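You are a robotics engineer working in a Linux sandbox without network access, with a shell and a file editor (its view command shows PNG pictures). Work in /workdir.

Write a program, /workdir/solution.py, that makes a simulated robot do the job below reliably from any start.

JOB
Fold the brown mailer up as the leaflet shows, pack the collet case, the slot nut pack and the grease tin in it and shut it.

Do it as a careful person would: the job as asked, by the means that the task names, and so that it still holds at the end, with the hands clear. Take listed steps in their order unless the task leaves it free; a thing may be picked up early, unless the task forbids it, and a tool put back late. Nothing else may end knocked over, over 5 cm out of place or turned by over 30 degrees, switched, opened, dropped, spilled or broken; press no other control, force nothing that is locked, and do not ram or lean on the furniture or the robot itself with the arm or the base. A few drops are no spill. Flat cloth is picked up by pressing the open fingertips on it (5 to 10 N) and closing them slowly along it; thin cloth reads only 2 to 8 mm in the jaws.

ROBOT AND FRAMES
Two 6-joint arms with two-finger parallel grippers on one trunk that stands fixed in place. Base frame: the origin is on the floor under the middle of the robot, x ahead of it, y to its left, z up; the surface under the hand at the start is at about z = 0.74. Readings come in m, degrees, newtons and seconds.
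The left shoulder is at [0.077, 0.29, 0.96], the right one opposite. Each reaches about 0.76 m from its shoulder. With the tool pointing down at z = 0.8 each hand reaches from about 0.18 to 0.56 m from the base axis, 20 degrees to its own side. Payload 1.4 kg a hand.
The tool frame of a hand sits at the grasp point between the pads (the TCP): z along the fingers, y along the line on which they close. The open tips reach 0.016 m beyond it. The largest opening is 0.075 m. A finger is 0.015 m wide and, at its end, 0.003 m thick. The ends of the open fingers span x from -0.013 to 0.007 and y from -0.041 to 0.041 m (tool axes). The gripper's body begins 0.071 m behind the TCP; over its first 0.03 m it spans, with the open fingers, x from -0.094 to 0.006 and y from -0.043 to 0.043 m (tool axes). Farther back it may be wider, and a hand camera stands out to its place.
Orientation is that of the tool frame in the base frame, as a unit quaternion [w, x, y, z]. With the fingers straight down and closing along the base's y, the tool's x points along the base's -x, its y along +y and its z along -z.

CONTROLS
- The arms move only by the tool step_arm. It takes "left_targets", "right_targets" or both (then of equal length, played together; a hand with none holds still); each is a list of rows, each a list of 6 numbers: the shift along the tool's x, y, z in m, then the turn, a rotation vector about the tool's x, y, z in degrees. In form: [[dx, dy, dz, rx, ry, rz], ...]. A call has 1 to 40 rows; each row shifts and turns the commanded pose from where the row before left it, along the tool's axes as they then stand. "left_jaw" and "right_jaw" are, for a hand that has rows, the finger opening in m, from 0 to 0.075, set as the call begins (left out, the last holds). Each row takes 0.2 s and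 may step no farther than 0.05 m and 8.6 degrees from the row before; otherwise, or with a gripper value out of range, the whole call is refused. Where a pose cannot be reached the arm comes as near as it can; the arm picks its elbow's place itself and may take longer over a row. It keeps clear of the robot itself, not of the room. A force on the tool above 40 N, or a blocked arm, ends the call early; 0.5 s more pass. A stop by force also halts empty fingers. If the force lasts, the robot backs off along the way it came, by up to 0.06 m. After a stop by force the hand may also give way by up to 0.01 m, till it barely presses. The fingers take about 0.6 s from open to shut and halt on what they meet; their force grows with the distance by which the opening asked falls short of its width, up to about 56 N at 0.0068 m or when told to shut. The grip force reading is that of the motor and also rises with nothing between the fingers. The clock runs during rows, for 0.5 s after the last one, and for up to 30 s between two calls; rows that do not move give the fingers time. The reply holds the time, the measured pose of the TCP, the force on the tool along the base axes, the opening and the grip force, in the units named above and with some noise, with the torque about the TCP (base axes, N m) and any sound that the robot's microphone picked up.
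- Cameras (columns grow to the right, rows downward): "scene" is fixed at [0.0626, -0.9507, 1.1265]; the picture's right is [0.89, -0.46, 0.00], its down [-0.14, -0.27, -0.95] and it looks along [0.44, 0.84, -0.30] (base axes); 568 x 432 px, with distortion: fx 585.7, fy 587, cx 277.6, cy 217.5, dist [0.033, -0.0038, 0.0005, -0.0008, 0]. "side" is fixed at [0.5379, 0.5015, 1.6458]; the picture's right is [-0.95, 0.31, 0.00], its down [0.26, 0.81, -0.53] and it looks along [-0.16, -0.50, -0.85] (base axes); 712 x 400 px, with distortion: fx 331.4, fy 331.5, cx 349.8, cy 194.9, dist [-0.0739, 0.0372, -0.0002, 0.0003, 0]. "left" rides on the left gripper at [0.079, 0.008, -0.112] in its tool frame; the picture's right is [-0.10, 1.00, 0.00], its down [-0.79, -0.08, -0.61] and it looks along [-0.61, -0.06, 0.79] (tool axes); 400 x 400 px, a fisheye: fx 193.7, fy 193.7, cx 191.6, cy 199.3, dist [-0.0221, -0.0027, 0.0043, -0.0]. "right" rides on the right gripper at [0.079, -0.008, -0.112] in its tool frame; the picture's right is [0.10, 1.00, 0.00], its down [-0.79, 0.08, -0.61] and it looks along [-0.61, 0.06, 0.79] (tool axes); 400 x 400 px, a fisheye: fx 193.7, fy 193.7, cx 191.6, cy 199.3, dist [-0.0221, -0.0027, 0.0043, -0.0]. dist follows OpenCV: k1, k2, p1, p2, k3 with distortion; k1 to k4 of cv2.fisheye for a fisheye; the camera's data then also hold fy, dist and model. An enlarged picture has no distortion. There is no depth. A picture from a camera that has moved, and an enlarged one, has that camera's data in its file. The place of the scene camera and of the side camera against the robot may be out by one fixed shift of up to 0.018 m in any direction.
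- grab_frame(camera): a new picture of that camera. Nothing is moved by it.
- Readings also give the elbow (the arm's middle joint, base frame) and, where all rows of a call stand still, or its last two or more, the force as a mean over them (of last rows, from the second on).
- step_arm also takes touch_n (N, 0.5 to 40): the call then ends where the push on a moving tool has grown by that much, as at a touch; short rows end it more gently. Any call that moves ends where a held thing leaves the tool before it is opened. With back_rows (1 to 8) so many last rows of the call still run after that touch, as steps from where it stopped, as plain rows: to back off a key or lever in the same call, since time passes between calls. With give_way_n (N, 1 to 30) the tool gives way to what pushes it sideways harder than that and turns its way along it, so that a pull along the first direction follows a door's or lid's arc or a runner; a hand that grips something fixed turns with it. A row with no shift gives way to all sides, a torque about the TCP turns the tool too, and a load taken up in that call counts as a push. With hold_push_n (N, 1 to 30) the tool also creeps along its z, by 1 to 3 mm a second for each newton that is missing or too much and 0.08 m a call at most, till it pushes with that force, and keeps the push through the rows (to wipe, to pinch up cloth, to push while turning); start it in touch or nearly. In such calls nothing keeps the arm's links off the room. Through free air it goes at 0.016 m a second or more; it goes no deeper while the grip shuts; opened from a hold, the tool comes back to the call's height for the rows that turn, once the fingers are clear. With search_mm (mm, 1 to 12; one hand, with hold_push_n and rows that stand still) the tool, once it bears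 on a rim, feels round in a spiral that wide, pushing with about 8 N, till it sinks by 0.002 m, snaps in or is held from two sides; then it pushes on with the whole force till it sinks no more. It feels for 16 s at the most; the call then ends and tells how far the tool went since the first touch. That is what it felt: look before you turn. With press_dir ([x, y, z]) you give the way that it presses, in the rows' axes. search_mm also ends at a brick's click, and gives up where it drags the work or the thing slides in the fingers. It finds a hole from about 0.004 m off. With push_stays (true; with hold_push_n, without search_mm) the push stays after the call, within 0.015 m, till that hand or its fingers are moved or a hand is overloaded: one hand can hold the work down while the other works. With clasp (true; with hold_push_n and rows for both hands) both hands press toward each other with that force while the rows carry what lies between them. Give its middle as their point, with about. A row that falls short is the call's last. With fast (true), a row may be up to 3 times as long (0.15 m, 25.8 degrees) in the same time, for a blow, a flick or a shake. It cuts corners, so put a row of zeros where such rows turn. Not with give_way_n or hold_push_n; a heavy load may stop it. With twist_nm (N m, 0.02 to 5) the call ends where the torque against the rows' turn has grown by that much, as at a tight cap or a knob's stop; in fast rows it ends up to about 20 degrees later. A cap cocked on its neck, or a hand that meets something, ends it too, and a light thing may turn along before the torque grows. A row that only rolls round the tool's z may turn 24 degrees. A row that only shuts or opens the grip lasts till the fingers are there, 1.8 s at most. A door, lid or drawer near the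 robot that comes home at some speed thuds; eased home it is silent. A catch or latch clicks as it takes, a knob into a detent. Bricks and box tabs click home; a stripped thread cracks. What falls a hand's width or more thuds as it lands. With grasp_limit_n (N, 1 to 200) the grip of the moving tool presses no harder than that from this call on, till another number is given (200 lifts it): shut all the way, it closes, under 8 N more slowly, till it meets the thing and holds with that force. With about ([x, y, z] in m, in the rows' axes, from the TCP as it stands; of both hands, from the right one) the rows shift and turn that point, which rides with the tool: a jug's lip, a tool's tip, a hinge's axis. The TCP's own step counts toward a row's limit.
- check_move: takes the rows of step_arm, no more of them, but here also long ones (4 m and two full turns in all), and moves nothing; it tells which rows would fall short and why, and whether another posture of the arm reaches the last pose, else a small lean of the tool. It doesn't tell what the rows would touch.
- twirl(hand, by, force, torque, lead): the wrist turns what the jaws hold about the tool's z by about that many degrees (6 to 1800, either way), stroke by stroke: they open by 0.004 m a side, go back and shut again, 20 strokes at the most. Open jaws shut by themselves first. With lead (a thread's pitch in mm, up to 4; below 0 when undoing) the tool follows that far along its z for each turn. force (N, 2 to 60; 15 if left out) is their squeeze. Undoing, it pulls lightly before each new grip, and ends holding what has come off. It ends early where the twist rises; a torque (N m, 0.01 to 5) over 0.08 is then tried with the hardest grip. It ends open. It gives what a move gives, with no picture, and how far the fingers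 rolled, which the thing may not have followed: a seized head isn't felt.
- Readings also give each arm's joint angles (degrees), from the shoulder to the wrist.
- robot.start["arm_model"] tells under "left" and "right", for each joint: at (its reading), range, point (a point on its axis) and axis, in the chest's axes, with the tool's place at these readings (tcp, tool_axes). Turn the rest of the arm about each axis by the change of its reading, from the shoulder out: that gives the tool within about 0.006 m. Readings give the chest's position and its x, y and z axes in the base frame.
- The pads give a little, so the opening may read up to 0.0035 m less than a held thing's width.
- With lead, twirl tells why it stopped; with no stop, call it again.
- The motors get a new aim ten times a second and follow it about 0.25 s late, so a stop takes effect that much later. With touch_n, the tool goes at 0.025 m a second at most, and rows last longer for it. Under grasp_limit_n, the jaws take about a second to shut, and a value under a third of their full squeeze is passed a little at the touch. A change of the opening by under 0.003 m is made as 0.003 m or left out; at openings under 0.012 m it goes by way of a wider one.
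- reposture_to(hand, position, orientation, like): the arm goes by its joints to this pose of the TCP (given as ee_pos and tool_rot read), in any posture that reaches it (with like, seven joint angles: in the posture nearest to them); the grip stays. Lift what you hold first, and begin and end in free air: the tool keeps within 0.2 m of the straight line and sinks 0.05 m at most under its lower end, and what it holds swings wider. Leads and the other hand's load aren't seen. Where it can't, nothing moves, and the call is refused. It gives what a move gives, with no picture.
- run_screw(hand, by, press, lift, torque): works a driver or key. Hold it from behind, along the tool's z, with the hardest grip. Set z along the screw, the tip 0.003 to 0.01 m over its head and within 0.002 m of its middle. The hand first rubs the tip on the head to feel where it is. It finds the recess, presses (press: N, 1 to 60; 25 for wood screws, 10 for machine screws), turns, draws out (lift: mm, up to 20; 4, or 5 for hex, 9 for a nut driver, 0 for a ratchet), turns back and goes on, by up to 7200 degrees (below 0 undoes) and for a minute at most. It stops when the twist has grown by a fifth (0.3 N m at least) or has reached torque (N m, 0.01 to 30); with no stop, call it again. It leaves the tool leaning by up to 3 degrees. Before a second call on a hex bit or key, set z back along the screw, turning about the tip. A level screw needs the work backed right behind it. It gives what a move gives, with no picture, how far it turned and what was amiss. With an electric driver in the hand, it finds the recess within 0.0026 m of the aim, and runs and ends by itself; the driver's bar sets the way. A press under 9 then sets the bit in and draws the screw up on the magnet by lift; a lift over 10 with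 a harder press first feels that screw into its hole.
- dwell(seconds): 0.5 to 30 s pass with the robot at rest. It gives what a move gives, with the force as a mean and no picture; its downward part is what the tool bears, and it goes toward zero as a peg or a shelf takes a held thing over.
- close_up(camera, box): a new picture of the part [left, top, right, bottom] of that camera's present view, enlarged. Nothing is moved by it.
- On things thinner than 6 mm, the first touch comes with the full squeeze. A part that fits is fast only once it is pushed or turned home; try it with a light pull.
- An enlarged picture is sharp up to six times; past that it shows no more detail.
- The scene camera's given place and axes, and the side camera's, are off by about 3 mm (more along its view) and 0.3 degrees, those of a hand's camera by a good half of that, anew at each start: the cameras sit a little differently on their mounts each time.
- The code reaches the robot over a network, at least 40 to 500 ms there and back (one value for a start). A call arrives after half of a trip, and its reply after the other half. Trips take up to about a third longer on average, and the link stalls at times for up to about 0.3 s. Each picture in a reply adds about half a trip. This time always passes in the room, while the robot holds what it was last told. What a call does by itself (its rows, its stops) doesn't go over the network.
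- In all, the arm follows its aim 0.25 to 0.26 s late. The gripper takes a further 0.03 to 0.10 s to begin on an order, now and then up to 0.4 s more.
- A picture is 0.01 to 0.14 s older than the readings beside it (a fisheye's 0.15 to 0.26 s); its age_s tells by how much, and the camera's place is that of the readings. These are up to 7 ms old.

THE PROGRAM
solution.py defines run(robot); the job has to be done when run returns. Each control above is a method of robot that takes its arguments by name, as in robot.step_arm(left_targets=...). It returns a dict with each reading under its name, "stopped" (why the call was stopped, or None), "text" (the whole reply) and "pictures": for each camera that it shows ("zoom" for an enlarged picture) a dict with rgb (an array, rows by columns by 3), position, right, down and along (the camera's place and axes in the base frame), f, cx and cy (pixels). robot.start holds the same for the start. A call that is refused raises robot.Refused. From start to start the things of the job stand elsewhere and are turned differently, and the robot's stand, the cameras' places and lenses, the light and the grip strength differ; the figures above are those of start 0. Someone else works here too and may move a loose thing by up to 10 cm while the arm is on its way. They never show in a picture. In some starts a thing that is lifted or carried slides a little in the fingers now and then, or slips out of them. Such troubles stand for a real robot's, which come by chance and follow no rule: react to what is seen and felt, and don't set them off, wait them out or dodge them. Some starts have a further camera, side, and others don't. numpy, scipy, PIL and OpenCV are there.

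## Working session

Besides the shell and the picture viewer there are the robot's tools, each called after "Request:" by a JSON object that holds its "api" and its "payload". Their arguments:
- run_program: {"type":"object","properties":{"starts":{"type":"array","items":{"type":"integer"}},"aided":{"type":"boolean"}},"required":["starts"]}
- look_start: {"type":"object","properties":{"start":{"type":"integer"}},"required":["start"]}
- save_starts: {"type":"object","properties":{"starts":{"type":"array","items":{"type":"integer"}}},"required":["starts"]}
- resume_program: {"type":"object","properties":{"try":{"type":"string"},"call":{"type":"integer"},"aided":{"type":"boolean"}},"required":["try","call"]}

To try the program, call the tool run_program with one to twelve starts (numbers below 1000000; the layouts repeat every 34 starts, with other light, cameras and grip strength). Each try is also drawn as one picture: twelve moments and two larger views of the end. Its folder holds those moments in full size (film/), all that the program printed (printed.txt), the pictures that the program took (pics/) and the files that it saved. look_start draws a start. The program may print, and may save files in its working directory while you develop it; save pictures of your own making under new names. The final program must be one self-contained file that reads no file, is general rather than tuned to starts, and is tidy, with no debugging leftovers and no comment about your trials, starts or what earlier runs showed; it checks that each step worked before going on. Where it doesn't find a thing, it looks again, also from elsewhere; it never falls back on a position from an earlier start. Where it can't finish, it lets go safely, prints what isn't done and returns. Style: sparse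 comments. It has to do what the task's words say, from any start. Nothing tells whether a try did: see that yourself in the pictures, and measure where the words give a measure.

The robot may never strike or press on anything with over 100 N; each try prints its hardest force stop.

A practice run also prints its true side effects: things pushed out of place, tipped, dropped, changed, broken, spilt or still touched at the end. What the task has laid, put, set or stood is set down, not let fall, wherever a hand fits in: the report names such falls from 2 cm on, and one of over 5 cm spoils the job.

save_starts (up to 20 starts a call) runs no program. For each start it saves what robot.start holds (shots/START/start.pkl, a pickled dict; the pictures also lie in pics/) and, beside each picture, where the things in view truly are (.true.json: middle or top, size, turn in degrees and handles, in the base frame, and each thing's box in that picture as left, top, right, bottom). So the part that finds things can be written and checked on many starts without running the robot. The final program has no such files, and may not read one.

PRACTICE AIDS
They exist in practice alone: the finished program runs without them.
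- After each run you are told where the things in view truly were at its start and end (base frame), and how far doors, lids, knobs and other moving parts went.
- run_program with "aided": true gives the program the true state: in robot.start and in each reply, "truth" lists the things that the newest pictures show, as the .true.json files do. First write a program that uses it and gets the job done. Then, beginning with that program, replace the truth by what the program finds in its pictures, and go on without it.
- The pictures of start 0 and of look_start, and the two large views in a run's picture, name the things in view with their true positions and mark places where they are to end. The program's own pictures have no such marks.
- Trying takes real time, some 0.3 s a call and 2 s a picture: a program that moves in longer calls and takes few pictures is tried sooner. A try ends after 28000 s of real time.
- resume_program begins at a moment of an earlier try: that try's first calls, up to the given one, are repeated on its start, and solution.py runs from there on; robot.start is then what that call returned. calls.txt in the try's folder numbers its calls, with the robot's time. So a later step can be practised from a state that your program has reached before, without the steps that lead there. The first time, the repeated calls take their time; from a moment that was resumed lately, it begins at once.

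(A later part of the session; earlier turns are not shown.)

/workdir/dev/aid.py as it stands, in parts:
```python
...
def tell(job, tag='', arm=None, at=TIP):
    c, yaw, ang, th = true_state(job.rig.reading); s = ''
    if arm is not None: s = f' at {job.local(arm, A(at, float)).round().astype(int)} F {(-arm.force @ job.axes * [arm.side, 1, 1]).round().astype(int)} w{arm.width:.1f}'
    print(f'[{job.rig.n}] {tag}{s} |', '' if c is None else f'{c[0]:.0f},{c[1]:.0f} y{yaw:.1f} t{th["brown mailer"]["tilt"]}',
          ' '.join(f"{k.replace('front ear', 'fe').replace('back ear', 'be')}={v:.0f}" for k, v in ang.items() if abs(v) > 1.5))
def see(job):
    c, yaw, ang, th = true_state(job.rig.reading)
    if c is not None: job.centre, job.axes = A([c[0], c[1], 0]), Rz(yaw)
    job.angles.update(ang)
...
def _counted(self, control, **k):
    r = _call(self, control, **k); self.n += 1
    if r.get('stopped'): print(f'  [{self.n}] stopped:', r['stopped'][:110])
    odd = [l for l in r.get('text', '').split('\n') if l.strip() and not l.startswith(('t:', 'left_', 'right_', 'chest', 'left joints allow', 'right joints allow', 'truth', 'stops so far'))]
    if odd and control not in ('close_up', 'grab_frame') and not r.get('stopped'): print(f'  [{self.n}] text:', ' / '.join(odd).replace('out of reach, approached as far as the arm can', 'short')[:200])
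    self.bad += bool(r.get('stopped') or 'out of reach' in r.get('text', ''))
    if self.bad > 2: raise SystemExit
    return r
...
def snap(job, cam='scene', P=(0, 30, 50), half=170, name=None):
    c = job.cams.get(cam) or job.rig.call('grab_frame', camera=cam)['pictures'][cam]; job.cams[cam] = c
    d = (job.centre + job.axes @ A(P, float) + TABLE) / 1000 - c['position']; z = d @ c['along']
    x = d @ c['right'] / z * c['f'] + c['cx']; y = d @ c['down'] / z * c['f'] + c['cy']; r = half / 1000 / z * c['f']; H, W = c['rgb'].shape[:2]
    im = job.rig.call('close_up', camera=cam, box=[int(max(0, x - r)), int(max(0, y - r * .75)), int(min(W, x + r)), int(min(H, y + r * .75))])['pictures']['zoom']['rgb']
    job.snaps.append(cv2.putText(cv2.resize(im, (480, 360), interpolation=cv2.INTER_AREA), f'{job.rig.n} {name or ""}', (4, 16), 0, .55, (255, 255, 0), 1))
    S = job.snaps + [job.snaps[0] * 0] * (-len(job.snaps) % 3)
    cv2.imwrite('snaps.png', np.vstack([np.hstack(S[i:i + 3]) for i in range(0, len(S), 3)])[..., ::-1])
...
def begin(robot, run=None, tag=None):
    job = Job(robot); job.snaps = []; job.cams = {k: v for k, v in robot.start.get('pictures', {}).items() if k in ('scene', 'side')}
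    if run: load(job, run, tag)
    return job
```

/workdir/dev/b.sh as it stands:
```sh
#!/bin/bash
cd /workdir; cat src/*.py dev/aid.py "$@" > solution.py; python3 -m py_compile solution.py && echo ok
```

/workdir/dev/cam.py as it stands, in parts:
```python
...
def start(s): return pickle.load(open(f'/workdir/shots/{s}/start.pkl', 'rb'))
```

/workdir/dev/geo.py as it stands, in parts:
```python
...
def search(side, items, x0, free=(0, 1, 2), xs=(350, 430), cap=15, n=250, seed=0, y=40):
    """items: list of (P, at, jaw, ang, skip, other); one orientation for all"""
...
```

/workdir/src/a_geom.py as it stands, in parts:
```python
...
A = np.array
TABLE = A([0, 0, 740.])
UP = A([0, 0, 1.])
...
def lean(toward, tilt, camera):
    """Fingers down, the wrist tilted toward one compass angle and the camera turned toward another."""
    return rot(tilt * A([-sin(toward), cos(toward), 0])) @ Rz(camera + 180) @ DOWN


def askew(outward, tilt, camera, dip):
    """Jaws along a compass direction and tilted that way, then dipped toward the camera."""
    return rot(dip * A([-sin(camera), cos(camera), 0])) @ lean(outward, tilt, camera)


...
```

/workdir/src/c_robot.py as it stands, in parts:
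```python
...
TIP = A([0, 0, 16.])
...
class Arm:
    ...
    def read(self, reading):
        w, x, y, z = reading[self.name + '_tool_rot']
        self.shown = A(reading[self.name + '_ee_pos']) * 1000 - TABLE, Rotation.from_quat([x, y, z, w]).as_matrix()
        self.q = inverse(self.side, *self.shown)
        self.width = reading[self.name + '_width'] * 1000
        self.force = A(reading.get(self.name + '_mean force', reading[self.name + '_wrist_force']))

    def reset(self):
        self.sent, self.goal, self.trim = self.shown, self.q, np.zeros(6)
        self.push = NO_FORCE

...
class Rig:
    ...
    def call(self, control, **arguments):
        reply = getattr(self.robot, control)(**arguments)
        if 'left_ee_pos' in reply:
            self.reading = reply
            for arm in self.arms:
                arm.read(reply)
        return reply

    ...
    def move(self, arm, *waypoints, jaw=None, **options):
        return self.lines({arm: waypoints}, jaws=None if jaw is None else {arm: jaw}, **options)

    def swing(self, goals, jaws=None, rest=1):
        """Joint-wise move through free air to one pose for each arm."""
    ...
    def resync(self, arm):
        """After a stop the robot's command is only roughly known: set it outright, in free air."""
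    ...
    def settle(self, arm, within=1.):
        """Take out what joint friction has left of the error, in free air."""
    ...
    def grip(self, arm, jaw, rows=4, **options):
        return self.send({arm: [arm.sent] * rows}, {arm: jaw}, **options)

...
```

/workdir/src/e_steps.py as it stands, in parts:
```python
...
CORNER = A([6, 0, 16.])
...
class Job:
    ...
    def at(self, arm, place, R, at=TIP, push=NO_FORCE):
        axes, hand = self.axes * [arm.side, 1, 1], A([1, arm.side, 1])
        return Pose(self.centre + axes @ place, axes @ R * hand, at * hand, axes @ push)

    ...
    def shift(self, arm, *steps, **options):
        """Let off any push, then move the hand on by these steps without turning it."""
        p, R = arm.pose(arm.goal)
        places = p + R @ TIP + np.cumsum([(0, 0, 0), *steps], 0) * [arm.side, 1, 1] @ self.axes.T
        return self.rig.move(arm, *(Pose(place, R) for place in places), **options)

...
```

Request:
{"api": "resume_program", "payload": {"try": "043_start9", "call": 125, "aided": true}}

```text
start 9: the program ran to its end; ended at 410 s after 40 calls; force stops 0; side effects: mailer left dust is still touched; mailer right side is still touched; mailer right inner is still touched; picture: runs/048_start9/film.png
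truly, at the start (base frame, m): brown mailer middle [0.358, 0.008, 0.741], turned -91.0 degrees; collet case middle [0.331, -0.247, 0.75], turned 106.0 degrees; brown mailer inside top [0.362, 0.008, 0.743], turned -91.0 degrees; slot nut pack middle [0.457, -0.354, 0.751], turned -76.0 degrees; grease tin middle [0.347, 0.286, 0.749], turned -118.0 degrees; brown mailer right inner wall middle [0.354, -0.171, 0.741], turned to 0.0 degrees (shut 90.0, open 0.0); brown mailer right wall top middle [0.354, -0.142, 0.741], turned to 0.0 degrees (shut 90.0, open 0.0); brown mailer left front ear middle [0.281, 0.123, 0.741], turned to -0.0 degrees (shut 90.0, open 0.0); brown mailer left outer wall middle [0.361, 0.128, 0.741], turned to -0.0 degrees (shut 90.0, open 0.0); brown mailer left wall top middle [0.361, 0.158, 0.741], turned to 0.0 degrees (shut 90.0, open 0.0); brown mailer right outer wall middle [0.355, -0.112, 0.741], turned to -0.0 degrees (shut 90.0, open 0.0); brown mailer left inner wall middle [0.362, 0.187, 0.741], turned to 0.0 degrees (shut 90.0, open 0.0); brown mailer front wall middle [0.278, 0.01, 0.741], turned to 0.0 degrees (shut 90.0, open 0.0); brown mailer right front ear middle [0.276, -0.104, 0.741], turned to -0.0 degrees (shut 90.0, open 0.0); brown mailer right back ear middle [0.434, -0.107, 0.741], turned to 0.0 degrees (shut 90.0, open 0.0); brown mailer left back ear middle [0.44, 0.12, 0.741], turned to 0.0 degrees (shut 90.0, open 0.0)
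truly, at the end (base frame, m): brown mailer middle [0.371, 0.007, 0.781], turned -86.0 degrees; collet case middle [0.331, -0.247, 0.75], turned 106.0 degrees; brown mailer inside top [0.375, 0.008, 0.782], turned -86.0 degrees; slot nut pack middle [0.457, -0.354, 0.751], turned -76.0 degrees; grease tin middle [0.347, 0.286, 0.749], turned -118.0 degrees; brown mailer right inner wall middle [0.38, -0.059, 0.827], turned to 68.3 degrees (shut 90.0, open 0.0); brown mailer right outer wall middle [0.381, -0.08, 0.826], turned to 87.7 degrees (shut 90.0, open 0.0); brown mailer right front ear middle [0.348, -0.076, 0.831], turned to 89.1 degrees (shut 90.0, open 0.0); brown mailer right wall top middle [0.385, -0.071, 0.851], turned to 81.0 degrees (shut 90.0, open 0.0); brown mailer left lid wing middle [0.437, 0.13, 0.854], turned to 2.4 degrees (shut 90.0, open 0.0); brown mailer right back ear middle [0.411, -0.075, 0.819], turned to 89.2 degrees (shut 90.0, open 0.0); brown mailer left back ear middle [0.401, 0.106, 0.782], turned to 78.7 degrees (shut 90.0, open 0.0); brown mailer front wall middle [0.319, 0.011, 0.816], turned to 83.8 degrees (shut 90.0, open 0.0); brown mailer right lid wing middle [0.45, -0.068, 0.895], turned to 1.0 degrees (shut 90.0, open 0.0); brown mailer left front ear middle [0.336, 0.103, 0.794], turned to 83.4 degrees (shut 90.0, open 0.0); brown mailer back wall middle [0.429, 0.014, 0.798], turned to 87.4 degrees (shut 90.0, open 0.0)
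truly, parts that move: brown mailer right inner wall turns from 90 (shut) to 0 (open) degrees: 0 at the start, 0 to 79.2 on the way, 68.3 at the end; brown mailer right wall top turns from 90 (shut) to 0 (open) degrees: 0 at the start, 0 to 92.5 on the way, 81 at the end; brown mailer left front ear turns from 90 (shut) to 0 (open) degrees: -0 at the start, -0 to 83.7 on the way, 83.4 at the end; brown mailer left outer wall turns from 90 (shut) to 0 (open) degrees: -0 at the start, -0 to -0 on the way, 0 at the end; brown mailer left wall top turns from 90 (shut) to 0 (open) degrees: 0 at the start, 0 to 0 on the way, -0 at the end; brown mailer right outer wall turns from 90 (shut) to 0 (open) degrees: -0 at the start, -0 to 90.8 on the way, 87.7 at the end; brown mailer left inner wall turns from 90 (shut) to 0 (open) degrees: 0 at the start, 0 to 0 on the way, -0 at the end; brown mailer front wall turns from 90 (shut) to 0 (open) degrees: 0 at the start, 0 to 84.4 on the way, 83.8 at the end
R=83 beR=79 topR=9 innerR=2
saved i at call 143
[144] (70, 16, 8, 33, 32, 12, 1, 33) at [-114   -3   91] F [ 1 -1  0] w11.9 | 399,35 y-86.9 t0 front=82 back=78 feL=84 beL=79 feR=85 beR=84 outerR=70 topR=16 innerR=6
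[145] (90, 20, 10, 24, 36, 24, 1.5, 33) at [-77  -5  91] F [2 1 0] w23.8 | 399,35 y-86.9 t0 front=82 back=77 feL=84 beL=79 feR=90 beR=90 outerR=90 topR=20 innerR=9
[146] (90, 38, 17, 22, 38, 44, 3, 28) at [-60  -5  82] F [ 1 -1 -3] w43.9 | 399,35 y-86.9 t0 front=82 back=77 feL=84 beL=79 feR=93 beR=93 outerR=91 topR=41 innerR=15
[149] hooked at [-101   16  116] F [ 0 -1  0] w75.0 | 399,35 y-86.3 t0 front=82 back=91 feL=84 beL=79 wingL=4 feR=90 beR=90 outerR=90 topR=43 innerR=14
[150] (90, 66, 17, 20, 38, 52, 3.5, 26) at [-58  -6  64] F [ 0  1 -3] w52.0 | 398,38 y-85.8 t0 front=82 back=91 feL=84 beL=79 wingL=4 feR=89 beR=89 outerR=87 topR=73 innerR=14
[151] (90, 72, 17, 20, 38, 38, 3.5, 26) at [-62  -6  58] F [ 0  0 -4] w38.2 | 398,38 y-85.9 t0 front=82 back=91 feL=84 beL=79 wingL=4 feR=90 beR=89 outerR=81 topR=85 innerR=14
[152] (90, 88, 17, 18, 38, 36, 4, 26) at [-60  -5  54] F [ 1  1 -8] w35.6 | 398,38 y-85.8 t0 front=83 back=91 feL=84 beL=79 wingL=4 feR=101 beR=89 outerR=87 topR=82 innerR=21
[153] (90, 90, 40, 10, 38, 35, 4, 31) at [-71  -3  33] F [ 0  0 -3] w35.3 | 396,34 y-85.7 t0 front=84 back=89 feL=84 beL=79 wingL=3 feR=89 beR=89 outerR=88 topR=90 innerR=54
[154] (90, 90, 55, 0, 36, 32, 3, 38) at [-71  -3  25] F [ 0  0 -2] w32.3 | 396,32 y-85.5 t0 front=84 back=88 feL=84 beL=79 wingL=2 feR=90 beR=89 outerR=88 topR=91 innerR=60
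saved p at call 154
[155] near at [-86  -4  24] F [ 0  0 -1] w22.4 | 396,31 y-85.5 t0 front=84 back=88 feL=83 beL=79 wingL=3 feR=89 beR=89 outerR=89 topR=92 innerR=67
[156] 7 at [-88  -4  24] F [-1  1 -2] w19.6 | 396,31 y-85.4 t0 front=84 back=88 feL=83 beL=79 wingL=3 feR=89 beR=89 outerR=89 topR=90 innerR=73
[157] down at [-87  -4  22] F [  1   4 -12] w19.6 | 396,31 y-85.4 t0 front=84 back=88 feL=83 beL=79 wingL=3 feR=89 beR=89 outerR=89 topR=89 innerR=74
[160] 14 at [-87  -4  22] F [  0   4 -12] w18.8 | 396,31 y-85.4 t0 front=84 back=88 feL=83 beL=79 wingL=3 feR=90 beR=90 outerR=90 topR=85 innerR=78
[161] down at [-88  -6  20] F [  1   4 -21] w18.7 | 396,31 y-85.4 t0 front=84 back=89 feL=83 beL=79 wingL=3 feR=90 beR=90 outerR=90 topR=85 innerR=79
[164] out at [-98 -28  79] F [0 0 1] w29.9 | 371,7 y-85.5 t15 front=84 back=87 lid=-9 feL=83 beL=79 wingL=2 feR=89 beR=89 outerR=88 topR=81 innerR=68
saved e at call 165
```

View /workdir/runs/048_start9/snaps.png

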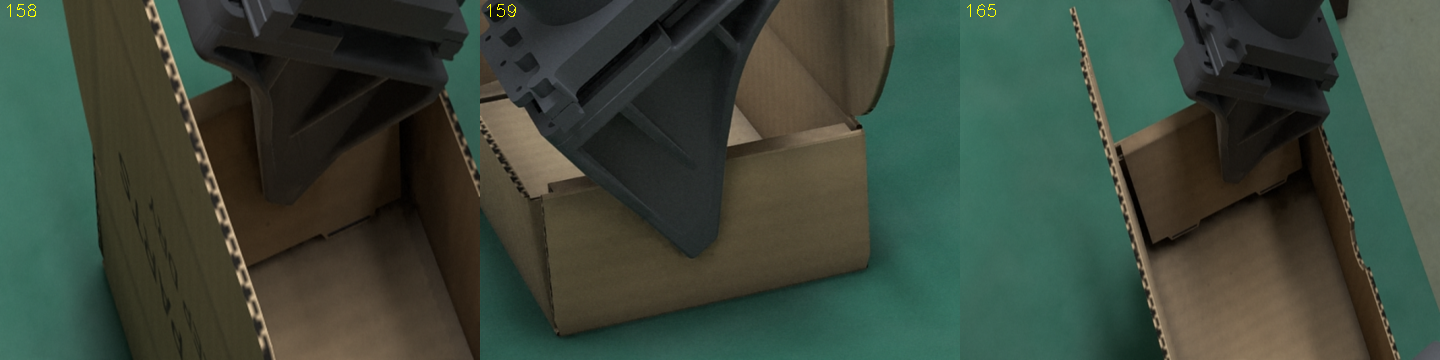

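```bash
cd /workdir; cat > dev/x1.py <<'E'
def run(robot):
    job = begin(robot, '048_start9', 'p'); rig = job.rig; L, R = rig.arms; see(job); arm = R
    Q = askew(180, 0, -90, 36); tell(job, 'start', arm)
    rig.move(arm, job.at(arm, (-85, -2, 24), Q, TIP, 0 * UP), jaw=24, speed=30, rest=2); tell(job, 'near', arm)
    for jaw in (18, 15, 12, 9, 6):
        rig.move(arm, job.at(arm, (-94.7 + max(jaw, 9) / 2, -2, 24), Q, TIP, -1 * UP), jaw=jaw, speed=30, rest=5); tell(job, f'{jaw}', arm)
    snap(job, 'side', (80, 0, 10), 45)
    rig.move(arm, job.at(arm, (-90, -2, 20), Q, TIP, -12 * UP), speed=30, rest=4); tell(job, 'down', arm)
    rig.grip(arm, 10); tell(job, '10', arm)
    rig.grip(arm, 13); tell(job, '13', arm)
    snap(job, 'side', (80, 0, 10), 45)
    job.shift(arm, (0, 0, 0)); rig.grip(arm, 30); tell(job, 'open', arm)
    snap(job, 'side', (-87, 0, 3), 45)
E
dev/b.sh dev/x1.py
```

```text
ok
```

Request:
{"api": "resume_program", "payload": {"try": "048_start9", "call": 154, "aided": true}}

```text
start 9: the program ran to its end; ended at 414 s after 14 calls; force stops 0; side effects: none; picture: runs/049_start9/film.png
truly, at the start (base frame, m): brown mailer middle [0.358, 0.008, 0.741], turned -91.0 degrees; collet case middle [0.331, -0.247, 0.75], turned 106.0 degrees; brown mailer inside top [0.362, 0.008, 0.743], turned -91.0 degrees; slot nut pack middle [0.457, -0.354, 0.751], turned -76.0 degrees; grease tin middle [0.347, 0.286, 0.749], turned -118.0 degrees; brown mailer right inner wall middle [0.354, -0.171, 0.741], turned to 0.0 degrees (shut 90.0, open 0.0); brown mailer right wall top middle [0.354, -0.142, 0.741], turned to 0.0 degrees (shut 90.0, open 0.0); brown mailer left front ear middle [0.281, 0.123, 0.741], turned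 to -0.0 degrees (shut 90.0, open 0.0); brown mailer left outer wall middle [0.361, 0.128, 0.741], turned to -0.0 degrees (shut 90.0, open 0.0); brown mailer left wall top middle [0.361, 0.158, 0.741], turned to 0.0 degrees (shut 90.0, open 0.0); brown mailer right outer wall middle [0.355, -0.112, 0.741], turned to -0.0 degrees (shut 90.0, open 0.0); brown mailer left inner wall middle [0.362, 0.187, 0.741], turned to 0.0 degrees (shut 90.0, open 0.0); brown mailer front wall middle [0.278, 0.01, 0.741], turned to 0.0 degrees (shut 90.0, open 0.0); brown mailer right front ear middle [0.276, -0.104, 0.741], turned to -0.0 degrees (shut 90.0, open 0.0); brown mailer right back ear middle [0.434, -0.107, 0.741], turned to 0.0 degrees (shut 90.0, open 0.0); brown mailer left back ear middle [0.44, 0.12, 0.741], turned to 0.0 degrees (shut 90.0, open 0.0)
truly, at the end (base frame, m): brown mailer middle [0.395, 0.024, 0.741], turned -85.0 degrees; collet case middle [0.331, -0.247, 0.75], turned 106.0 degrees; brown mailer inside top [0.399, 0.025, 0.743], turned -85.0 degrees; slot nut pack middle [0.457, -0.354, 0.751], turned -76.0 degrees; grease tin middle [0.347, 0.286, 0.749], turned -118.0 degrees; brown mailer right outer wall middle [0.403, -0.069, 0.768], turned to 89.6 degrees (shut 90.0, open 0.0); brown mailer right inner wall middle [0.402, -0.062, 0.77], turned to 103.6 degrees (shut 90.0, open 0.0); brown mailer right front ear middle [0.369, -0.068, 0.769], turned to 89.4 degrees (shut 90.0, open 0.0); brown mailer right wall top middle [0.403, -0.065, 0.795], turned to 75.4 degrees (shut 90.0, open 0.0); brown mailer left lid wing middle [0.441, 0.13, 0.848], turned to 2.3 degrees (shut 90.0, open 0.0); brown mailer right back ear middle [0.434, -0.063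, 0.767], turned to 89.5 degrees (shut 90.0, open 0.0); brown mailer front wall middle [0.338, 0.019, 0.768], turned to 83.5 degrees (shut 90.0, open 0.0); brown mailer left back ear middle [0.418, 0.121, 0.767], turned to 78.6 degrees (shut 90.0, open 0.0); brown mailer right lid wing middle [0.459, -0.071, 0.848], turned to 1.0 degrees (shut 90.0, open 0.0); brown mailer left front ear middle [0.353, 0.114, 0.769], turned to 83.3 degrees (shut 90.0, open 0.0); brown mailer back wall middle [0.449, 0.029, 0.768], turned to 88.3 degrees (shut 90.0, open 0.0)
truly, parts that move: brown mailer right inner wall turns from 90 (shut) to 0 (open) degrees: 0 at the start, 0 to 109.7 on the way, 103.6 at the end; brown mailer right wall top turns from 90 (shut) to 0 (open) degrees: 0 at the start, 0 to 92 on the way, 75.4 at the end; brown mailer left front ear turns from 90 (shut) to 0 (open) degrees: -0 at the start, -0 to 83.7 on the way, 83.3 at the end; brown mailer left outer wall turns from 90 (shut) to 0 (open) degrees: -0 at the start, -0 to -0 on the way, 0 at the end; brown mailer left wall top turns from 90 (shut) to 0 (open) degrees: 0 at the start, 0 to 0 on the way, -0 at the end; brown mailer right outer wall turns from 90 (shut) to 0 (open) degrees: -0 at the start, -0 to 90.8 on the way, 89.6 at the end; brown mailer left inner wall turns from 90 (shut) to 0 (open) degrees: 0 at the start, 0 to 0 on the way, -0 at the end; brown mailer front wall turns from 90 (shut) to 0 (open) degrees: 0 at the start, 0 to 84.3 on the way, 83.5 at the end
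[154] start at [-84  -2  25] F [ 0  0 -2] w32.3 | 396,32 y-85.5 t0 front=84 back=88 feL=84 beL=79 wingL=2 feR=90 beR=89 outerR=88 topR=91 innerR=60
[155] near at [-84  -2  25] F [-1 -1  0] w22.6 | 396,31 y-85.1 t0 front=84 back=88 feL=83 beL=79 wingL=3 feR=90 beR=89 outerR=89 topR=92 innerR=66
[156] 18 at [-84  -2  25] F [0 0 0] w19.1 | 396,32 y-85.1 t0 front=84 back=88 feL=83 beL=79 wingL=3 feR=89 beR=89 outerR=89 topR=89 innerR=73
[157] 15 at [-85  -2  25] F [ 1  1 -2] w16.9 | 396,32 y-85.1 t0 front=84 back=88 feL=83 beL=79 wingL=3 feR=90 beR=90 outerR=90 topR=80 innerR=85
[158] 12 at [-86  -1  25] F [ 1  0 -1] w13.7 | 397,32 y-85.4 t0 front=84 back=88 feL=83 beL=79 wingL=3 feR=90 beR=90 outerR=90 topR=73 innerR=98
  [159] stopped: stopped in row 4 (right hand): the held thing left the tool; the commanded pose is now the measured one
[159] 9 at [-87  -1  25] F [-1  0 -1] w8.4 | 397,34 y-85.5 t1 front=84 back=89 feL=83 beL=79 wingL=3 feR=90 beR=90 outerR=90 topR=70 innerR=110
[160] 6 at [-87  -1  25] F [ 0  1 -2] w8.9 | 397,34 y-85.5 t1 front=84 back=89 feL=83 beL=79 wingL=2 feR=90 beR=90 outerR=90 topR=70 innerR=110
[162] down at [-88  -3  23] F [  0   2 -15] w8.9 | 397,33 y-85.4 t1 front=84 back=89 feL=83 beL=79 wingL=2 feR=90 beR=90 outerR=90 topR=71 innerR=109
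[163] 10 at [-96 -15   4] F [  0   2 -11] w10.4 | 394,24 y-84.5 t0 front=84 back=88 feL=83 beL=79 wingL=2 feR=90 beR=90 outerR=90 topR=75 innerR=104
[164] 13 at [-97 -15   4] F [-1  0 -8] w13.4 | 394,24 y-84.5 t0 front=84 back=88 feL=83 beL=79 wingL=2 feR=90 beR=90 outerR=90 topR=75 innerR=104
[167] open at [-96  -7   9] F [0 0 1] w30.4 | 395,24 y-85.1 t0 front=84 back=88 feL=83 beL=79 wingL=2 feR=89 beR=90 outerR=90 topR=75 innerR=104
```

```bash
cd /workdir; python3 - <<'E'
s=open('dev/aid.py').read()
s=s.replace("    self.bad += bool(","    snd = [l for l in r.get('text', '').split('\\n') if re.search('click|sound|thud|hear', l)]\n    if snd and r.get('stopped'): print(f'  [{self.n}] SOUND', snd[0][:100])\n    self.bad += bool(")
open('dev/aid.py','w').write(s)
E
cat > dev/x1.py <<'E'
def run(robot):
    job = begin(robot, '048_start9', 'p'); rig = job.rig; L, R = rig.arms; see(job); arm = R
    Q = askew(180, 0, -90, 36)
    rig.move(arm, job.at(arm, (-84, -2, 30), Q), jaw=24, speed=30, rest=2); tell(job, 'near', arm)
    rig.move(arm, job.at(arm, (-89, -2, 30), Q), jaw=5, speed=30, rest=5); tell(job, 'shut', arm)
    rig.grip(arm, 0, 3, grasp_limit_n=8); tell(job, 'soft', arm)
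    rig.move(arm, job.at(arm, (-90, -2, 29), Q, TIP, -8 * UP), speed=30, rest=2); tell(job, 'load', arm)
    rig.move(arm, job.at(arm, (-90, -2, 22), Q, TIP, -12 * UP), speed=15, rest=2); tell(job, 'slide', arm)
    rig.move(arm, job.at(arm, (-90, -2, 14), Q, TIP, -12 * UP), speed=15, rest=2); tell(job, 'slide', arm)
    job.shift(arm, (0, 0, 0)); rig.grip(arm, 30, grasp_limit_n=200); tell(job, 'open', arm)
    job.shift(arm, (0, 0, 55)); see(job)
    P = askew(180, 0, -90, 20)
    rig.move(arm, job.at(arm, (-88, -12, 68), P, CORNER), jaw=0, speed=40); rig.settle(arm)
    for f in (0, 6, 12, 20):
        rig.move(arm, job.at(arm, (-88, -12, 57), P, CORNER, -f * UP), speed=20, rest=2); tell(job, f'press {f}', arm, CORNER)
    job.shift(arm, (0, 0, 30)); tell(job, 'off', arm)
    snap(job, 'side', (80, 0, 25), 60)
E
dev/b.sh dev/x1.py
```

```text
ok
```

Request:
{"api": "resume_program", "payload": {"try": "048_start9", "call": 154, "aided": true}}

```text
start 9: the program ran to its end; ended at 421 s after 17 calls; force stops 0; side effects: none; picture: runs/050_start9/film.png
truly, at the start (base frame, m): brown mailer middle [0.358, 0.008, 0.741], turned -91.0 degrees; collet case middle [0.331, -0.247, 0.75], turned 106.0 degrees; brown mailer inside top [0.362, 0.008, 0.743], turned -91.0 degrees; slot nut pack middle [0.457, -0.354, 0.751], turned -76.0 degrees; grease tin middle [0.347, 0.286, 0.749], turned -118.0 degrees; brown mailer right inner wall middle [0.354, -0.171, 0.741], turned to 0.0 degrees (shut 90.0, open 0.0); brown mailer right wall top middle [0.354, -0.142, 0.741], turned to 0.0 degrees (shut 90.0, open 0.0); brown mailer left front ear middle [0.281, 0.123, 0.741], turned to -0.0 degrees (shut 90.0, open 0.0); brown mailer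 left outer wall middle [0.361, 0.128, 0.741], turned to -0.0 degrees (shut 90.0, open 0.0); brown mailer left wall top middle [0.361, 0.158, 0.741], turned to 0.0 degrees (shut 90.0, open 0.0); brown mailer right outer wall middle [0.355, -0.112, 0.741], turned to -0.0 degrees (shut 90.0, open 0.0); brown mailer left inner wall middle [0.362, 0.187, 0.741], turned to 0.0 degrees (shut 90.0, open 0.0); brown mailer front wall middle [0.278, 0.01, 0.741], turned to 0.0 degrees (shut 90.0, open 0.0); brown mailer right front ear middle [0.276, -0.104, 0.741], turned to -0.0 degrees (shut 90.0, open 0.0); brown mailer right back ear middle [0.434, -0.107, 0.741], turned to 0.0 degrees (shut 90.0, open 0.0); brown mailer left back ear middle [0.44, 0.12, 0.741], turned to 0.0 degrees (shut 90.0, open 0.0)
truly, at the end (base frame, m): brown mailer middle [0.392, 0.028, 0.741], turned -85.0 degrees; collet case middle [0.331, -0.247, 0.75], turned 106.0 degrees; brown mailer inside top [0.396, 0.028, 0.743], turned -85.0 degrees; slot nut pack middle [0.457, -0.354, 0.751], turned -76.0 degrees; grease tin middle [0.347, 0.286, 0.749], turned -118.0 degrees; brown mailer left lid wing middle [0.44, 0.134, 0.848], turned to 2.2 degrees (shut 90.0, open 0.0); brown mailer right wall top middle [0.4, -0.062, 0.796], turned to 69.9 degrees (shut 90.0, open 0.0); brown mailer right lid wing middle [0.459, -0.067, 0.848], turned to 1.0 degrees (shut 90.0, open 0.0); brown mailer right inner wall middle [0.4, -0.058, 0.771], turned to 108.2 degrees (shut 90.0, open 0.0); brown mailer right outer wall middle [0.401, -0.065, 0.768], turned to 89.7 degrees (shut 90.0, open 0.0); brown mailer right front ear middle [0.367, -0.065, 0.769], turned to 89.5 degrees (shut 90.0, open 0.0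); brown mailer left back ear middle [0.415, 0.125, 0.768], turned to 78.6 degrees (shut 90.0, open 0.0); brown mailer left front ear middle [0.35, 0.117, 0.769], turned to 83.3 degrees (shut 90.0, open 0.0); brown mailer lid middle [0.45, 0.033, 0.847], turned to -0.0 degrees (shut 90.0, open 0.0); brown mailer left outer wall middle [0.381, 0.148, 0.742], turned to 0.3 degrees (shut 90.0, open 0.0); brown mailer front wall middle [0.335, 0.023, 0.768], turned to 83.5 degrees (shut 90.0, open 0.0)
truly, parts that move: brown mailer right inner wall turns from 90 (shut) to 0 (open) degrees: 0 at the start, 0 to 108.9 on the way, 108.2 at the end; brown mailer right wall top turns from 90 (shut) to 0 (open) degrees: 0 at the start, 0 to 91.8 on the way, 69.9 at the end; brown mailer left front ear turns from 90 (shut) to 0 (open) degrees: -0 at the start, -0 to 83.5 on the way, 83.3 at the end; brown mailer left outer wall turns from 90 (shut) to 0 (open) degrees: -0 at the start, -0 to 0.5 on the way, 0.3 at the end; brown mailer left wall top turns from 90 (shut) to 0 (open) degrees: 0 at the start, 0 to 0 on the way, 0 at the end; brown mailer right outer wall turns from 90 (shut) to 0 (open) degrees: -0 at the start, -0 to 90.3 on the way, 89.7 at the end; brown mailer left inner wall turns from 90 (shut) to 0 (open) degrees: 0 at the start, 0 to 0 on the way, 0 at the end; brown mailer front wall turns from 90 (shut) to 0 (open) degrees: 0 at the start, 0 to 84.3 on the way, 83.5 at the end
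[155] near at [-84  -3  29] F [-1 -1  1] w22.7 | 395,30 y-85.3 t0 front=84 back=88 feL=83 beL=79 wingL=3 feR=89 outerR=89 topR=92 innerR=64
[156] shut at [-87  -2  32] F [0 0 0] w8.6 | 396,33 y-84.9 t1 front=84 back=89 feL=83 beL=79 wingL=2 feR=90 outerR=90 topR=71 innerR=109
[157] soft at [-87  -2  32] F [0 0 1] w8.6 | 396,33 y-84.9 t1 front=84 back=89 feL=83 beL=79 wingL=2 feR=90 outerR=90 topR=71 innerR=109
[158] load at [-92  -7  28] F [-1  2 -8] w8.6 | 392,28 y-84.7 t1 front=84 back=89 feL=83 beL=79 wingL=2 feR=90 outerR=90 topR=71 innerR=109
[159] slide at [-92  -9  25] F [  1   4 -20] w8.6 | 391,28 y-84.7 t0 front=84 back=89 feL=83 beL=79 wingL=2 feR=90 outerR=90 topR=72 innerR=109
[160] slide at [-92  -9  24] F [  2   8 -26] w8.6 | 392,28 y-84.9 t0 front=84 back=89 feL=83 beL=79 wingL=2 feR=90 outerR=90 topR=72 innerR=109
[162] open at [-92  -3  15] F [ 0  1 -2] w29.8 | 392,28 y-84.9 t0 front=84 back=88 feL=83 beL=79 wingL=2 feR=90 outerR=90 topR=70 innerR=109
[166] press 0 at [-88 -12  56] F [ 0  1 -2] w0.0 | 392,28 y-84.8 t0 front=84 back=88 feL=83 beL=79 wingL=2 feR=90 outerR=90 topR=70 innerR=109
[167] press 6 at [-89 -12  55] F [  0   1 -11] w0.0 | 392,28 y-84.5 t0 front=84 back=88 feL=83 beL=79 wingL=2 feR=90 outerR=90 topR=70 innerR=108
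[168] press 12 at [-89 -13  54] F [ -1   0 -15] w0.0 | 392,28 y-84.5 t0 front=84 back=88 feL=83 beL=79 wingL=2 feR=90 outerR=90 topR=70 innerR=108
[169] press 20 at [-91 -15  52] F [  0   1 -23] w0.0 | 392,28 y-84.5 t0 front=84 back=88 feL=83 beL=79 wingL=2 feR=90 outerR=90 topR=70 innerR=108
[170] off at [-89  -6  87] F [-1 -1  2] w0.0 | 392,28 y-84.5 t0 front=84 back=88 feL=83 beL=79 wingL=2 feR=90 outerR=90 topR=70 innerR=108
```

```bash
cd /workdir; ls runs/050_start9 runs/050_start9/* | head -40; grep -il "click" -r runs/04[5-9]* runs/050* | head; tail -8 runs/050_start9/calls.txt | cut -c1-250; grep -h "text:" runs/*/printed.txt | sed 's/\[[0-9]*\]//' | cut -c1-90 | sort | uniq -c | sort -rn | head -20
```

```text
runs/050_start9/calls.txt
runs/050_start9/film.png
runs/050_start9/printed.txt
runs/050_start9/snaps.png
runs/050_start9/solution.py

runs/050_start9:
calls.txt
film
film.png
pics
printed.txt
snaps.png
solution.py

runs/050_start9/film:
00_388s.png
01_388s.png
02_388s.png
03_410s.png
04_410s.png
05_410s.png
06_410s.png
07_410s.png
08_410s.png
09_421s.png
10_421s.png
11_421s.png

runs/050_start9/pics:
215_zoom.json
215_zoom.png
runs/050_start9/solution.py
164 409.5 s step_arm
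165 410.7 s step_arm
166 412.4 s step_arm
167 415.2 s step_arm
168 416.9 s step_arm
169 418.7 s step_arm
170 420.9 s step_arm
171 421.1 s close_up
     12    text: left hand out of reach, approached as far as the arm can: row 1 (row 1: the arm w
      5    text: stops so far: 1
      4    text: left hand short: row 1 (row 1: the arm would meet the robot's body; short by 0.01
      2    text: left hand short: row 5 (row 5: the arm would meet the robot's body; short by 0.00
      2    text: left hand short: row 2 (row 2: the arm would meet the robot's body; short by 0.00
      1    text: the right forearm leant on something, up to 9 N
      1    text: the right forearm leant on something, up to 5 N
      1    text: the right forearm leant on something, up to 4 N
      1    text: the right forearm leant on something, up to 14 N
      1    text: the right forearm leant on something, up to 13 N
      1    text: stops so far: 1 / stopped in row 4 (left hand): the arm was blocked (hand on some
      1    text: right hand out of reach, approached as far as the arm can: row 11 (row 11: the ar
      1    text: left hand short: row 15 (row 15: the arm would meet the robot's body; short by 0.
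      1    text: left hand short: row 1 (row 1: the arm would meet the robot's body; short by 0.03
      1    text: left hand short: row 1 (row 1: the arm would meet the robot's body; short by 0.00
      1    text: left hand out of reach, approached as far as the arm can: row 5 (row 5: the arm w
```

View /workdir/runs/050_start9/snaps.png

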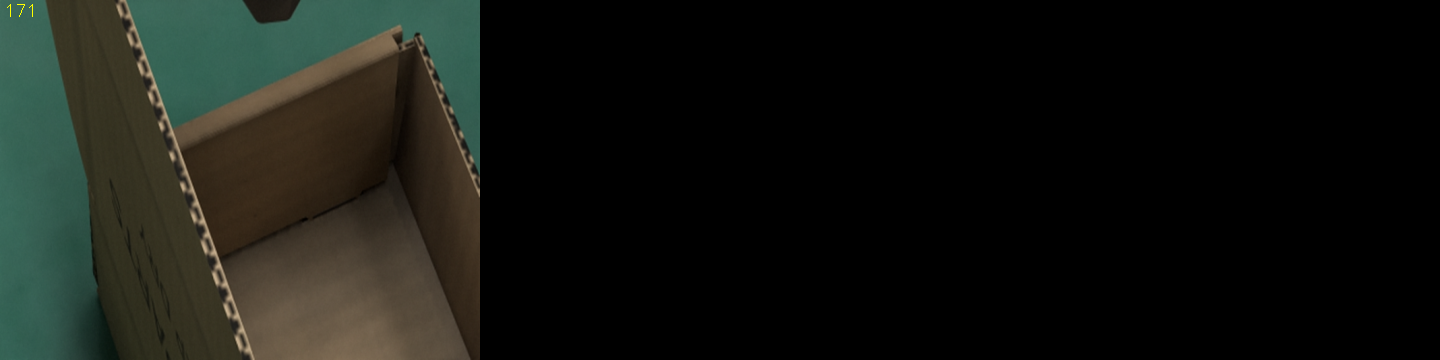

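```bash
cd /workdir; cat >> dev/aid.py <<'E'
def afresh(job, robot, n):
    job.rig.n = n
    for a in job.rig.arms: a.read(robot.start); a.reset(); a.adrift = True
def zoom(job, arm, P, half, size=720):
    c = job.rig.call('grab_frame', camera=arm.name)['pictures'][arm.name]
    d = (job.centre + job.axes @ A(P, float) + TABLE) / 1000 - c['position']; x, y, z = d @ c['right'], d @ c['down'], d @ c['along']
    r = np.hypot(x, y); th = np.arctan2(r, z); u, v = c['cx'] + c['f'] * th * x / r, c['cy'] + c['f'] * th * y / r; h = half / 1000 / np.linalg.norm(d) * c['f']
    im = job.rig.call('close_up', camera=arm.name, box=[int(max(0, u - h)), int(max(0, v - h)), int(min(400, u + h)), int(min(400, v + h))])['pictures']['zoom']
    job.zooms = getattr(job, 'zooms', []) + [cv2.resize(im['rgb'], (size, size))]; cv2.imwrite('zooms.png', np.hstack(job.zooms)[..., ::-1]); return im
E
cat > dev/x1.py <<'E'
def run(robot):
    job = begin(robot, '048_start9', 'p'); rig = job.rig; L, R = rig.arms; afresh(job, robot, 170); see(job)
    print(robot.start['text'][-300:]); print([k for k in robot.start])
    rig.resync(L); job.shift(L, (0, 40, 0), (-60, 0, 0), (0, -100, 20)); rig.resync(R); job.shift(R, (-80, -30, 40))
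    Q = lean(180, 25, 180)
    rig.swing({L: job.at(L, (-60, -10, 75), lean(0, 20, 180))}); tell(job, 'a', L)
    zoom(job, L, (-87, -25, 3), 30)
    rig.swing({L: job.at(L, (-10, -25, 100), Q)}); rig.move(L, job.at(L, (45, -10, 40), Q)); tell(job, 'b', L)
    zoom(job, L, (85, -25, 5), 30)
E
dev/b.sh dev/x1.py
```

```text
ok
```

Request:
{"api": "resume_program", "payload": {"try": "050_start9", "call": 170, "aided": true}}

```text
start 9: the program ran to its end; ended at 440 s after 12 calls; force stops 0; side effects: mailer flap is still touched; mailer left dust is still touched; picture: runs/051_start9/film.png
truly, at the start (base frame, m): brown mailer middle [0.358, 0.008, 0.741], turned -91.0 degrees; collet case middle [0.331, -0.247, 0.75], turned 106.0 degrees; brown mailer inside top [0.362, 0.008, 0.743], turned -91.0 degrees; slot nut pack middle [0.457, -0.354, 0.751], turned -76.0 degrees; grease tin middle [0.347, 0.286, 0.749], turned -118.0 degrees; brown mailer right inner wall middle [0.354, -0.171, 0.741], turned to 0.0 degrees (shut 90.0, open 0.0); brown mailer right wall top middle [0.354, -0.142, 0.741], turned to 0.0 degrees (shut 90.0, open 0.0); brown mailer left front ear middle [0.281, 0.123, 0.741], turned to -0.0 degrees (shut 90.0, open 0.0); brown mailer left outer wall middle [0.361, 0.128, 0.741], turned to -0.0 degrees (shut 90.0, open 0.0); brown mailer left wall top middle [0.361, 0.158, 0.741], turned to 0.0 degrees (shut 90.0, open 0.0); brown mailer right outer wall middle [0.355, -0.112, 0.741], turned to -0.0 degrees (shut 90.0, open 0.0); brown mailer left inner wall middle [0.362, 0.187, 0.741], turned to 0.0 degrees (shut 90.0, open 0.0); brown mailer front wall middle [0.278, 0.01, 0.741], turned to 0.0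 degrees (shut 90.0, open 0.0); brown mailer right front ear middle [0.276, -0.104, 0.741], turned to -0.0 degrees (shut 90.0, open 0.0); brown mailer right back ear middle [0.434, -0.107, 0.741], turned to 0.0 degrees (shut 90.0, open 0.0); brown mailer left back ear middle [0.44, 0.12, 0.741], turned to 0.0 degrees (shut 90.0, open 0.0)
truly, at the end (base frame, m): brown mailer middle [0.363, -0.101, 0.75], turned -84.0 degrees; collet case middle [0.331, -0.247, 0.75], turned 106.0 degrees; brown mailer inside top [0.367, -0.101, 0.751], turned -84.0 degrees; slot nut pack middle [0.457, -0.354, 0.751], turned -76.0 degrees; grease tin middle [0.347, 0.286, 0.749], turned -118.0 degrees; brown mailer left lid wing middle [0.429, 0.007, 0.845], turned to -1.5 degrees (shut 90.0, open 0.0); brown mailer left back ear middle [0.39, -0.003, 0.771], turned to 78.4 degrees (shut 90.0, open 0.0); brown mailer left outer wall middle [0.351, 0.018, 0.751], turned to 1.8 degrees (shut 90.0, open 0.0); brown mailer left front ear middle [0.325, -0.012, 0.782], turned to 83.1 degrees (shut 90.0, open 0.0); brown mailer right wall top middle [0.38, -0.19, 0.803], turned to 69.8 degrees (shut 90.0, open 0.0); brown mailer lid middle [0.438, -0.094, 0.844], turned to 0.3 degrees (shut 90.0, open 0.0); brown mailer left wall top middle [0.349, 0.048, 0.752], turned to 0.0 degrees (shut 90.0, open 0.0); brown mailer right lid wing middle [0.448, -0.194, 0.846], turned to 1.0 degrees (shut 90.0, open 0.0); brown mailer back wall middle [0.422, -0.095, 0.767], turned to 86.5 degrees (shut 90.0, open 0.0); brown mailer tuck flap middle [0.454, -0.092, 0.918], turned to -0.3 degrees (shut 90.0, open 0.0); brown mailer right inner wall middle [0.376, -0.186, 0.779], turned to 107.3 degrees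 (shut 90.0, open 0.0)
truly, parts that move: brown mailer right inner wall turns from 90 (shut) to 0 (open) degrees: 0 at the start, 0 to 108.9 on the way, 107.3 at the end; brown mailer right wall top turns from 90 (shut) to 0 (open) degrees: 0 at the start, 0 to 91.8 on the way, 69.8 at the end; brown mailer left front ear turns from 90 (shut) to 0 (open) degrees: -0 at the start, -0 to 83.5 on the way, 83.1 at the end; brown mailer left outer wall turns from 90 (shut) to 0 (open) degrees: -0 at the start, -0 to 1.8 on the way, 1.8 at the end; brown mailer left wall top turns from 90 (shut) to 0 (open) degrees: 0 at the start, 0 to 0 on the way, 0 at the end; brown mailer right outer wall turns from 90 (shut) to 0 (open) degrees: -0 at the start, -0 to 90.3 on the way, 89.7 at the end; brown mailer left inner wall turns from 90 (shut) to 0 (open) degrees: 0 at the start, 0 to 0 on the way, -0 at the end; brown mailer front wall turns from 90 (shut) to 0 (open) degrees: 0 at the start, 0 to 84.3 on the way, 83.5 at the end
th: 0.0
right_gripper_force: 45.9
right_joint angles: [35.9, 27.0, 0.0, 102.3, 33.2, 98.2, 33.9]
right_elbow: [0.1732, -0.2177, 1.1949]
right joints allow a turn about the tool's z of: [80.0, -160.0]
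chest position: [0.0, -0.0001, 0.96]
chest axes: [[1.0, 0.0, 0.0], [0.0, 1.0, 0.0], [0.0, 0.0, 1.0]]
['stopped', 'text', 't', 'left_ee_pos', 'left_tool_rot', 'left_wrist_force', 'left_moment', 'left_width', 'left_gripper_force', 'left_joint angles', 'left_elbow', 'right_ee_pos', 'right_tool_rot', 'right_wrist_force', 'right_moment', 'right_width', 'right_gripper_force', 'right_joint angles', 'right_elbow', "right joints allow a turn about the tool's z of", 'chest position', 'chest axes', 'truth', 'pictures', 'arm_model']
  [175] stopped: stopped in row 14 (left hand): the arm was blocked (forearm on something outside); the commanded pose is now t
[175] a at [-69   7  97] F [0 0 1] w75.0 | 376,-78 y-90.0 t0 front=84 back=87 beL=78 wingL=6 feR=90 outerR=90 topR=70 innerR=108
[180] b at [41 13 59] F [ 5  0 -6] w75.0 | 363,-101 y-84.5 t9 front=92 back=87 feL=83 beL=78 outerL=2 topR=70 innerR=108
```

View /workdir/runs/051_start9/zooms.png

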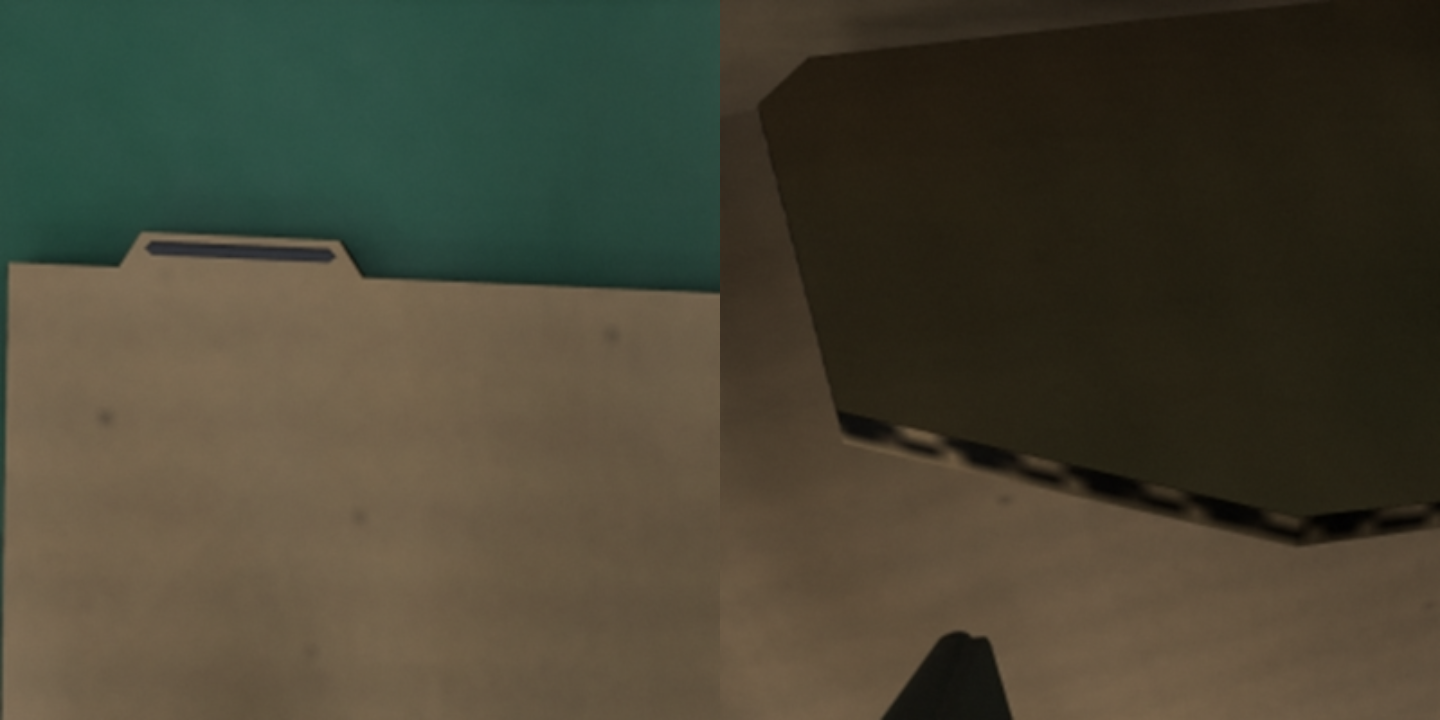

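```bash
cd /workdir; cat > dev/x1.py <<'E'
def run(robot):
    job = begin(robot, '035_start9', 'a'); rig = job.rig; L, R = rig.arms; see(job)
    rig.swing({L: job.at(L, (-70, -20, 15), lean(0, 20, 180))}, {L: 75}); tell(job, 'a', L)
    zoom(job, L, (-88, -28, 3), 18)
    rig.swing({L: job.at(L, (-80, -5, 15), lean(-90, 20, -90))}); tell(job, 'b', L)
    zoom(job, L, (-88, -28, 3), 18)
E
dev/b.sh dev/x1.py
```

```text
ok
```

Request:
{"api": "resume_program", "payload": {"try": "035_start9", "call": 7, "aided": true}}

```text
start 9: the program ran to its end; ended at 24 s after 7 calls; force stops 0; side effects: none; picture: runs/052_start9/film.png
truly, at the start (base frame, m): brown mailer middle [0.358, 0.008, 0.741], turned -91.0 degrees; collet case middle [0.331, -0.247, 0.75], turned 106.0 degrees; brown mailer inside top [0.362, 0.008, 0.743], turned -91.0 degrees; slot nut pack middle [0.457, -0.354, 0.751], turned -76.0 degrees; grease tin middle [0.347, 0.286, 0.749], turned -118.0 degrees; brown mailer right inner wall middle [0.354, -0.171, 0.741], turned to 0.0 degrees (shut 90.0, open 0.0); brown mailer right wall top middle [0.354, -0.142, 0.741], turned to 0.0 degrees (shut 90.0, open 0.0); brown mailer left front ear middle [0.281, 0.123, 0.741], turned to -0.0 degrees (shut 90.0, open 0.0); brown mailer left outer wall middle [0.361, 0.128, 0.741], turned to -0.0 degrees (shut 90.0, open 0.0); brown mailer left wall top middle [0.361, 0.158, 0.741], turned to 0.0 degrees (shut 90.0, open 0.0); brown mailer right outer wall middle [0.355, -0.112, 0.741], turned to -0.0 degrees (shut 90.0, open 0.0); brown mailer left inner wall middle [0.362, 0.187, 0.741], turned to 0.0 degrees (shut 90.0, open 0.0); brown mailer front wall middle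 [0.278, 0.01, 0.741], turned to 0.0 degrees (shut 90.0, open 0.0); brown mailer right front ear middle [0.276, -0.104, 0.741], turned to -0.0 degrees (shut 90.0, open 0.0); brown mailer right back ear middle [0.434, -0.107, 0.741], turned to 0.0 degrees (shut 90.0, open 0.0); brown mailer left back ear middle [0.44, 0.12, 0.741], turned to 0.0 degrees (shut 90.0, open 0.0)
truly, at the end (base frame, m): brown mailer middle [0.393, 0.05, 0.742], turned -90.0 degrees; collet case middle [0.331, -0.247, 0.75], turned 106.0 degrees; brown mailer inside top [0.397, 0.05, 0.743], turned -90.0 degrees; slot nut pack middle [0.457, -0.354, 0.751], turned -76.0 degrees; grease tin middle [0.347, 0.286, 0.749], turned -118.0 degrees; brown mailer left outer wall middle [0.392, 0.17, 0.742], turned to 0.0 degrees (shut 90.0, open 0.0); brown mailer right back ear middle [0.472, -0.063, 0.742], turned to 0.5 degrees (shut 90.0, open 0.0); brown mailer left wall top middle [0.392, 0.2, 0.742], turned to 0.0 degrees (shut 90.0, open 0.0); brown mailer left front ear middle [0.313, 0.163, 0.742], turned to 0.0 degrees (shut 90.0, open 0.0); brown mailer right outer wall middle [0.393, -0.07, 0.742], turned to 0.0 degrees (shut 90.0, open 0.0); brown mailer right wall top middle [0.393, -0.1, 0.742], turned to 0.0 degrees (shut 90.0, open 0.0); brown mailer left back ear middle [0.471, 0.164, 0.742], turned to 1.1 degrees (shut 90.0, open 0.0); brown mailer left inner wall middle [0.392, 0.229, 0.742], turned to 0.0 degrees (shut 90.0, open 0.0); brown mailer front wall middle [0.312, 0.05, 0.742], turned to -0.0 degrees (shut 90.0, open 0.0); brown mailer right lid wing middle [0.553, -0.051, 0.742], turned to 0.1 degrees (shut 90.0, open 0.0); brown mailer right inner wall middle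 [0.393, -0.129, 0.742], turned to 0.0 degrees (shut 90.0, open 0.0)
truly, parts that move: brown mailer right inner wall turns from 90 (shut) to 0 (open) degrees: 0 at the start, 0 to 0 on the way, 0 at the end; brown mailer right wall top turns from 90 (shut) to 0 (open) degrees: 0 at the start, 0 to 0 on the way, 0 at the end; brown mailer left front ear turns from 90 (shut) to 0 (open) degrees: -0 at the start, -0 to -0 on the way, 0 at the end; brown mailer left outer wall turns from 90 (shut) to 0 (open) degrees: -0 at the start, -0 to -0 on the way, 0 at the end; brown mailer left wall top turns from 90 (shut) to 0 (open) degrees: 0 at the start, 0 to 0 on the way, 0 at the end; brown mailer right outer wall turns from 90 (shut) to 0 (open) degrees: -0 at the start, -0 to -0 on the way, 0 at the end; brown mailer left inner wall turns from 90 (shut) to 0 (open) degrees: 0 at the start, 0 to 0 on the way, 0 at the end; brown mailer front wall turns from 90 (shut) to 0 (open) degrees: 0 at the start, 0 to 0 on the way, -0 at the end
  [8] text: left hand short: row 15 (row 15: the arm would meet the other arm; short by 0.004 m and 5.0 degrees)
[8] a at [-82  -2  19] F [ 0 -1  0] w75.0 | 393,50 y-89.8 t0 
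[12] b at [-79  -7  15] F [-1 -1  1] w75.0 | 393,50 y-89.8 t0
```

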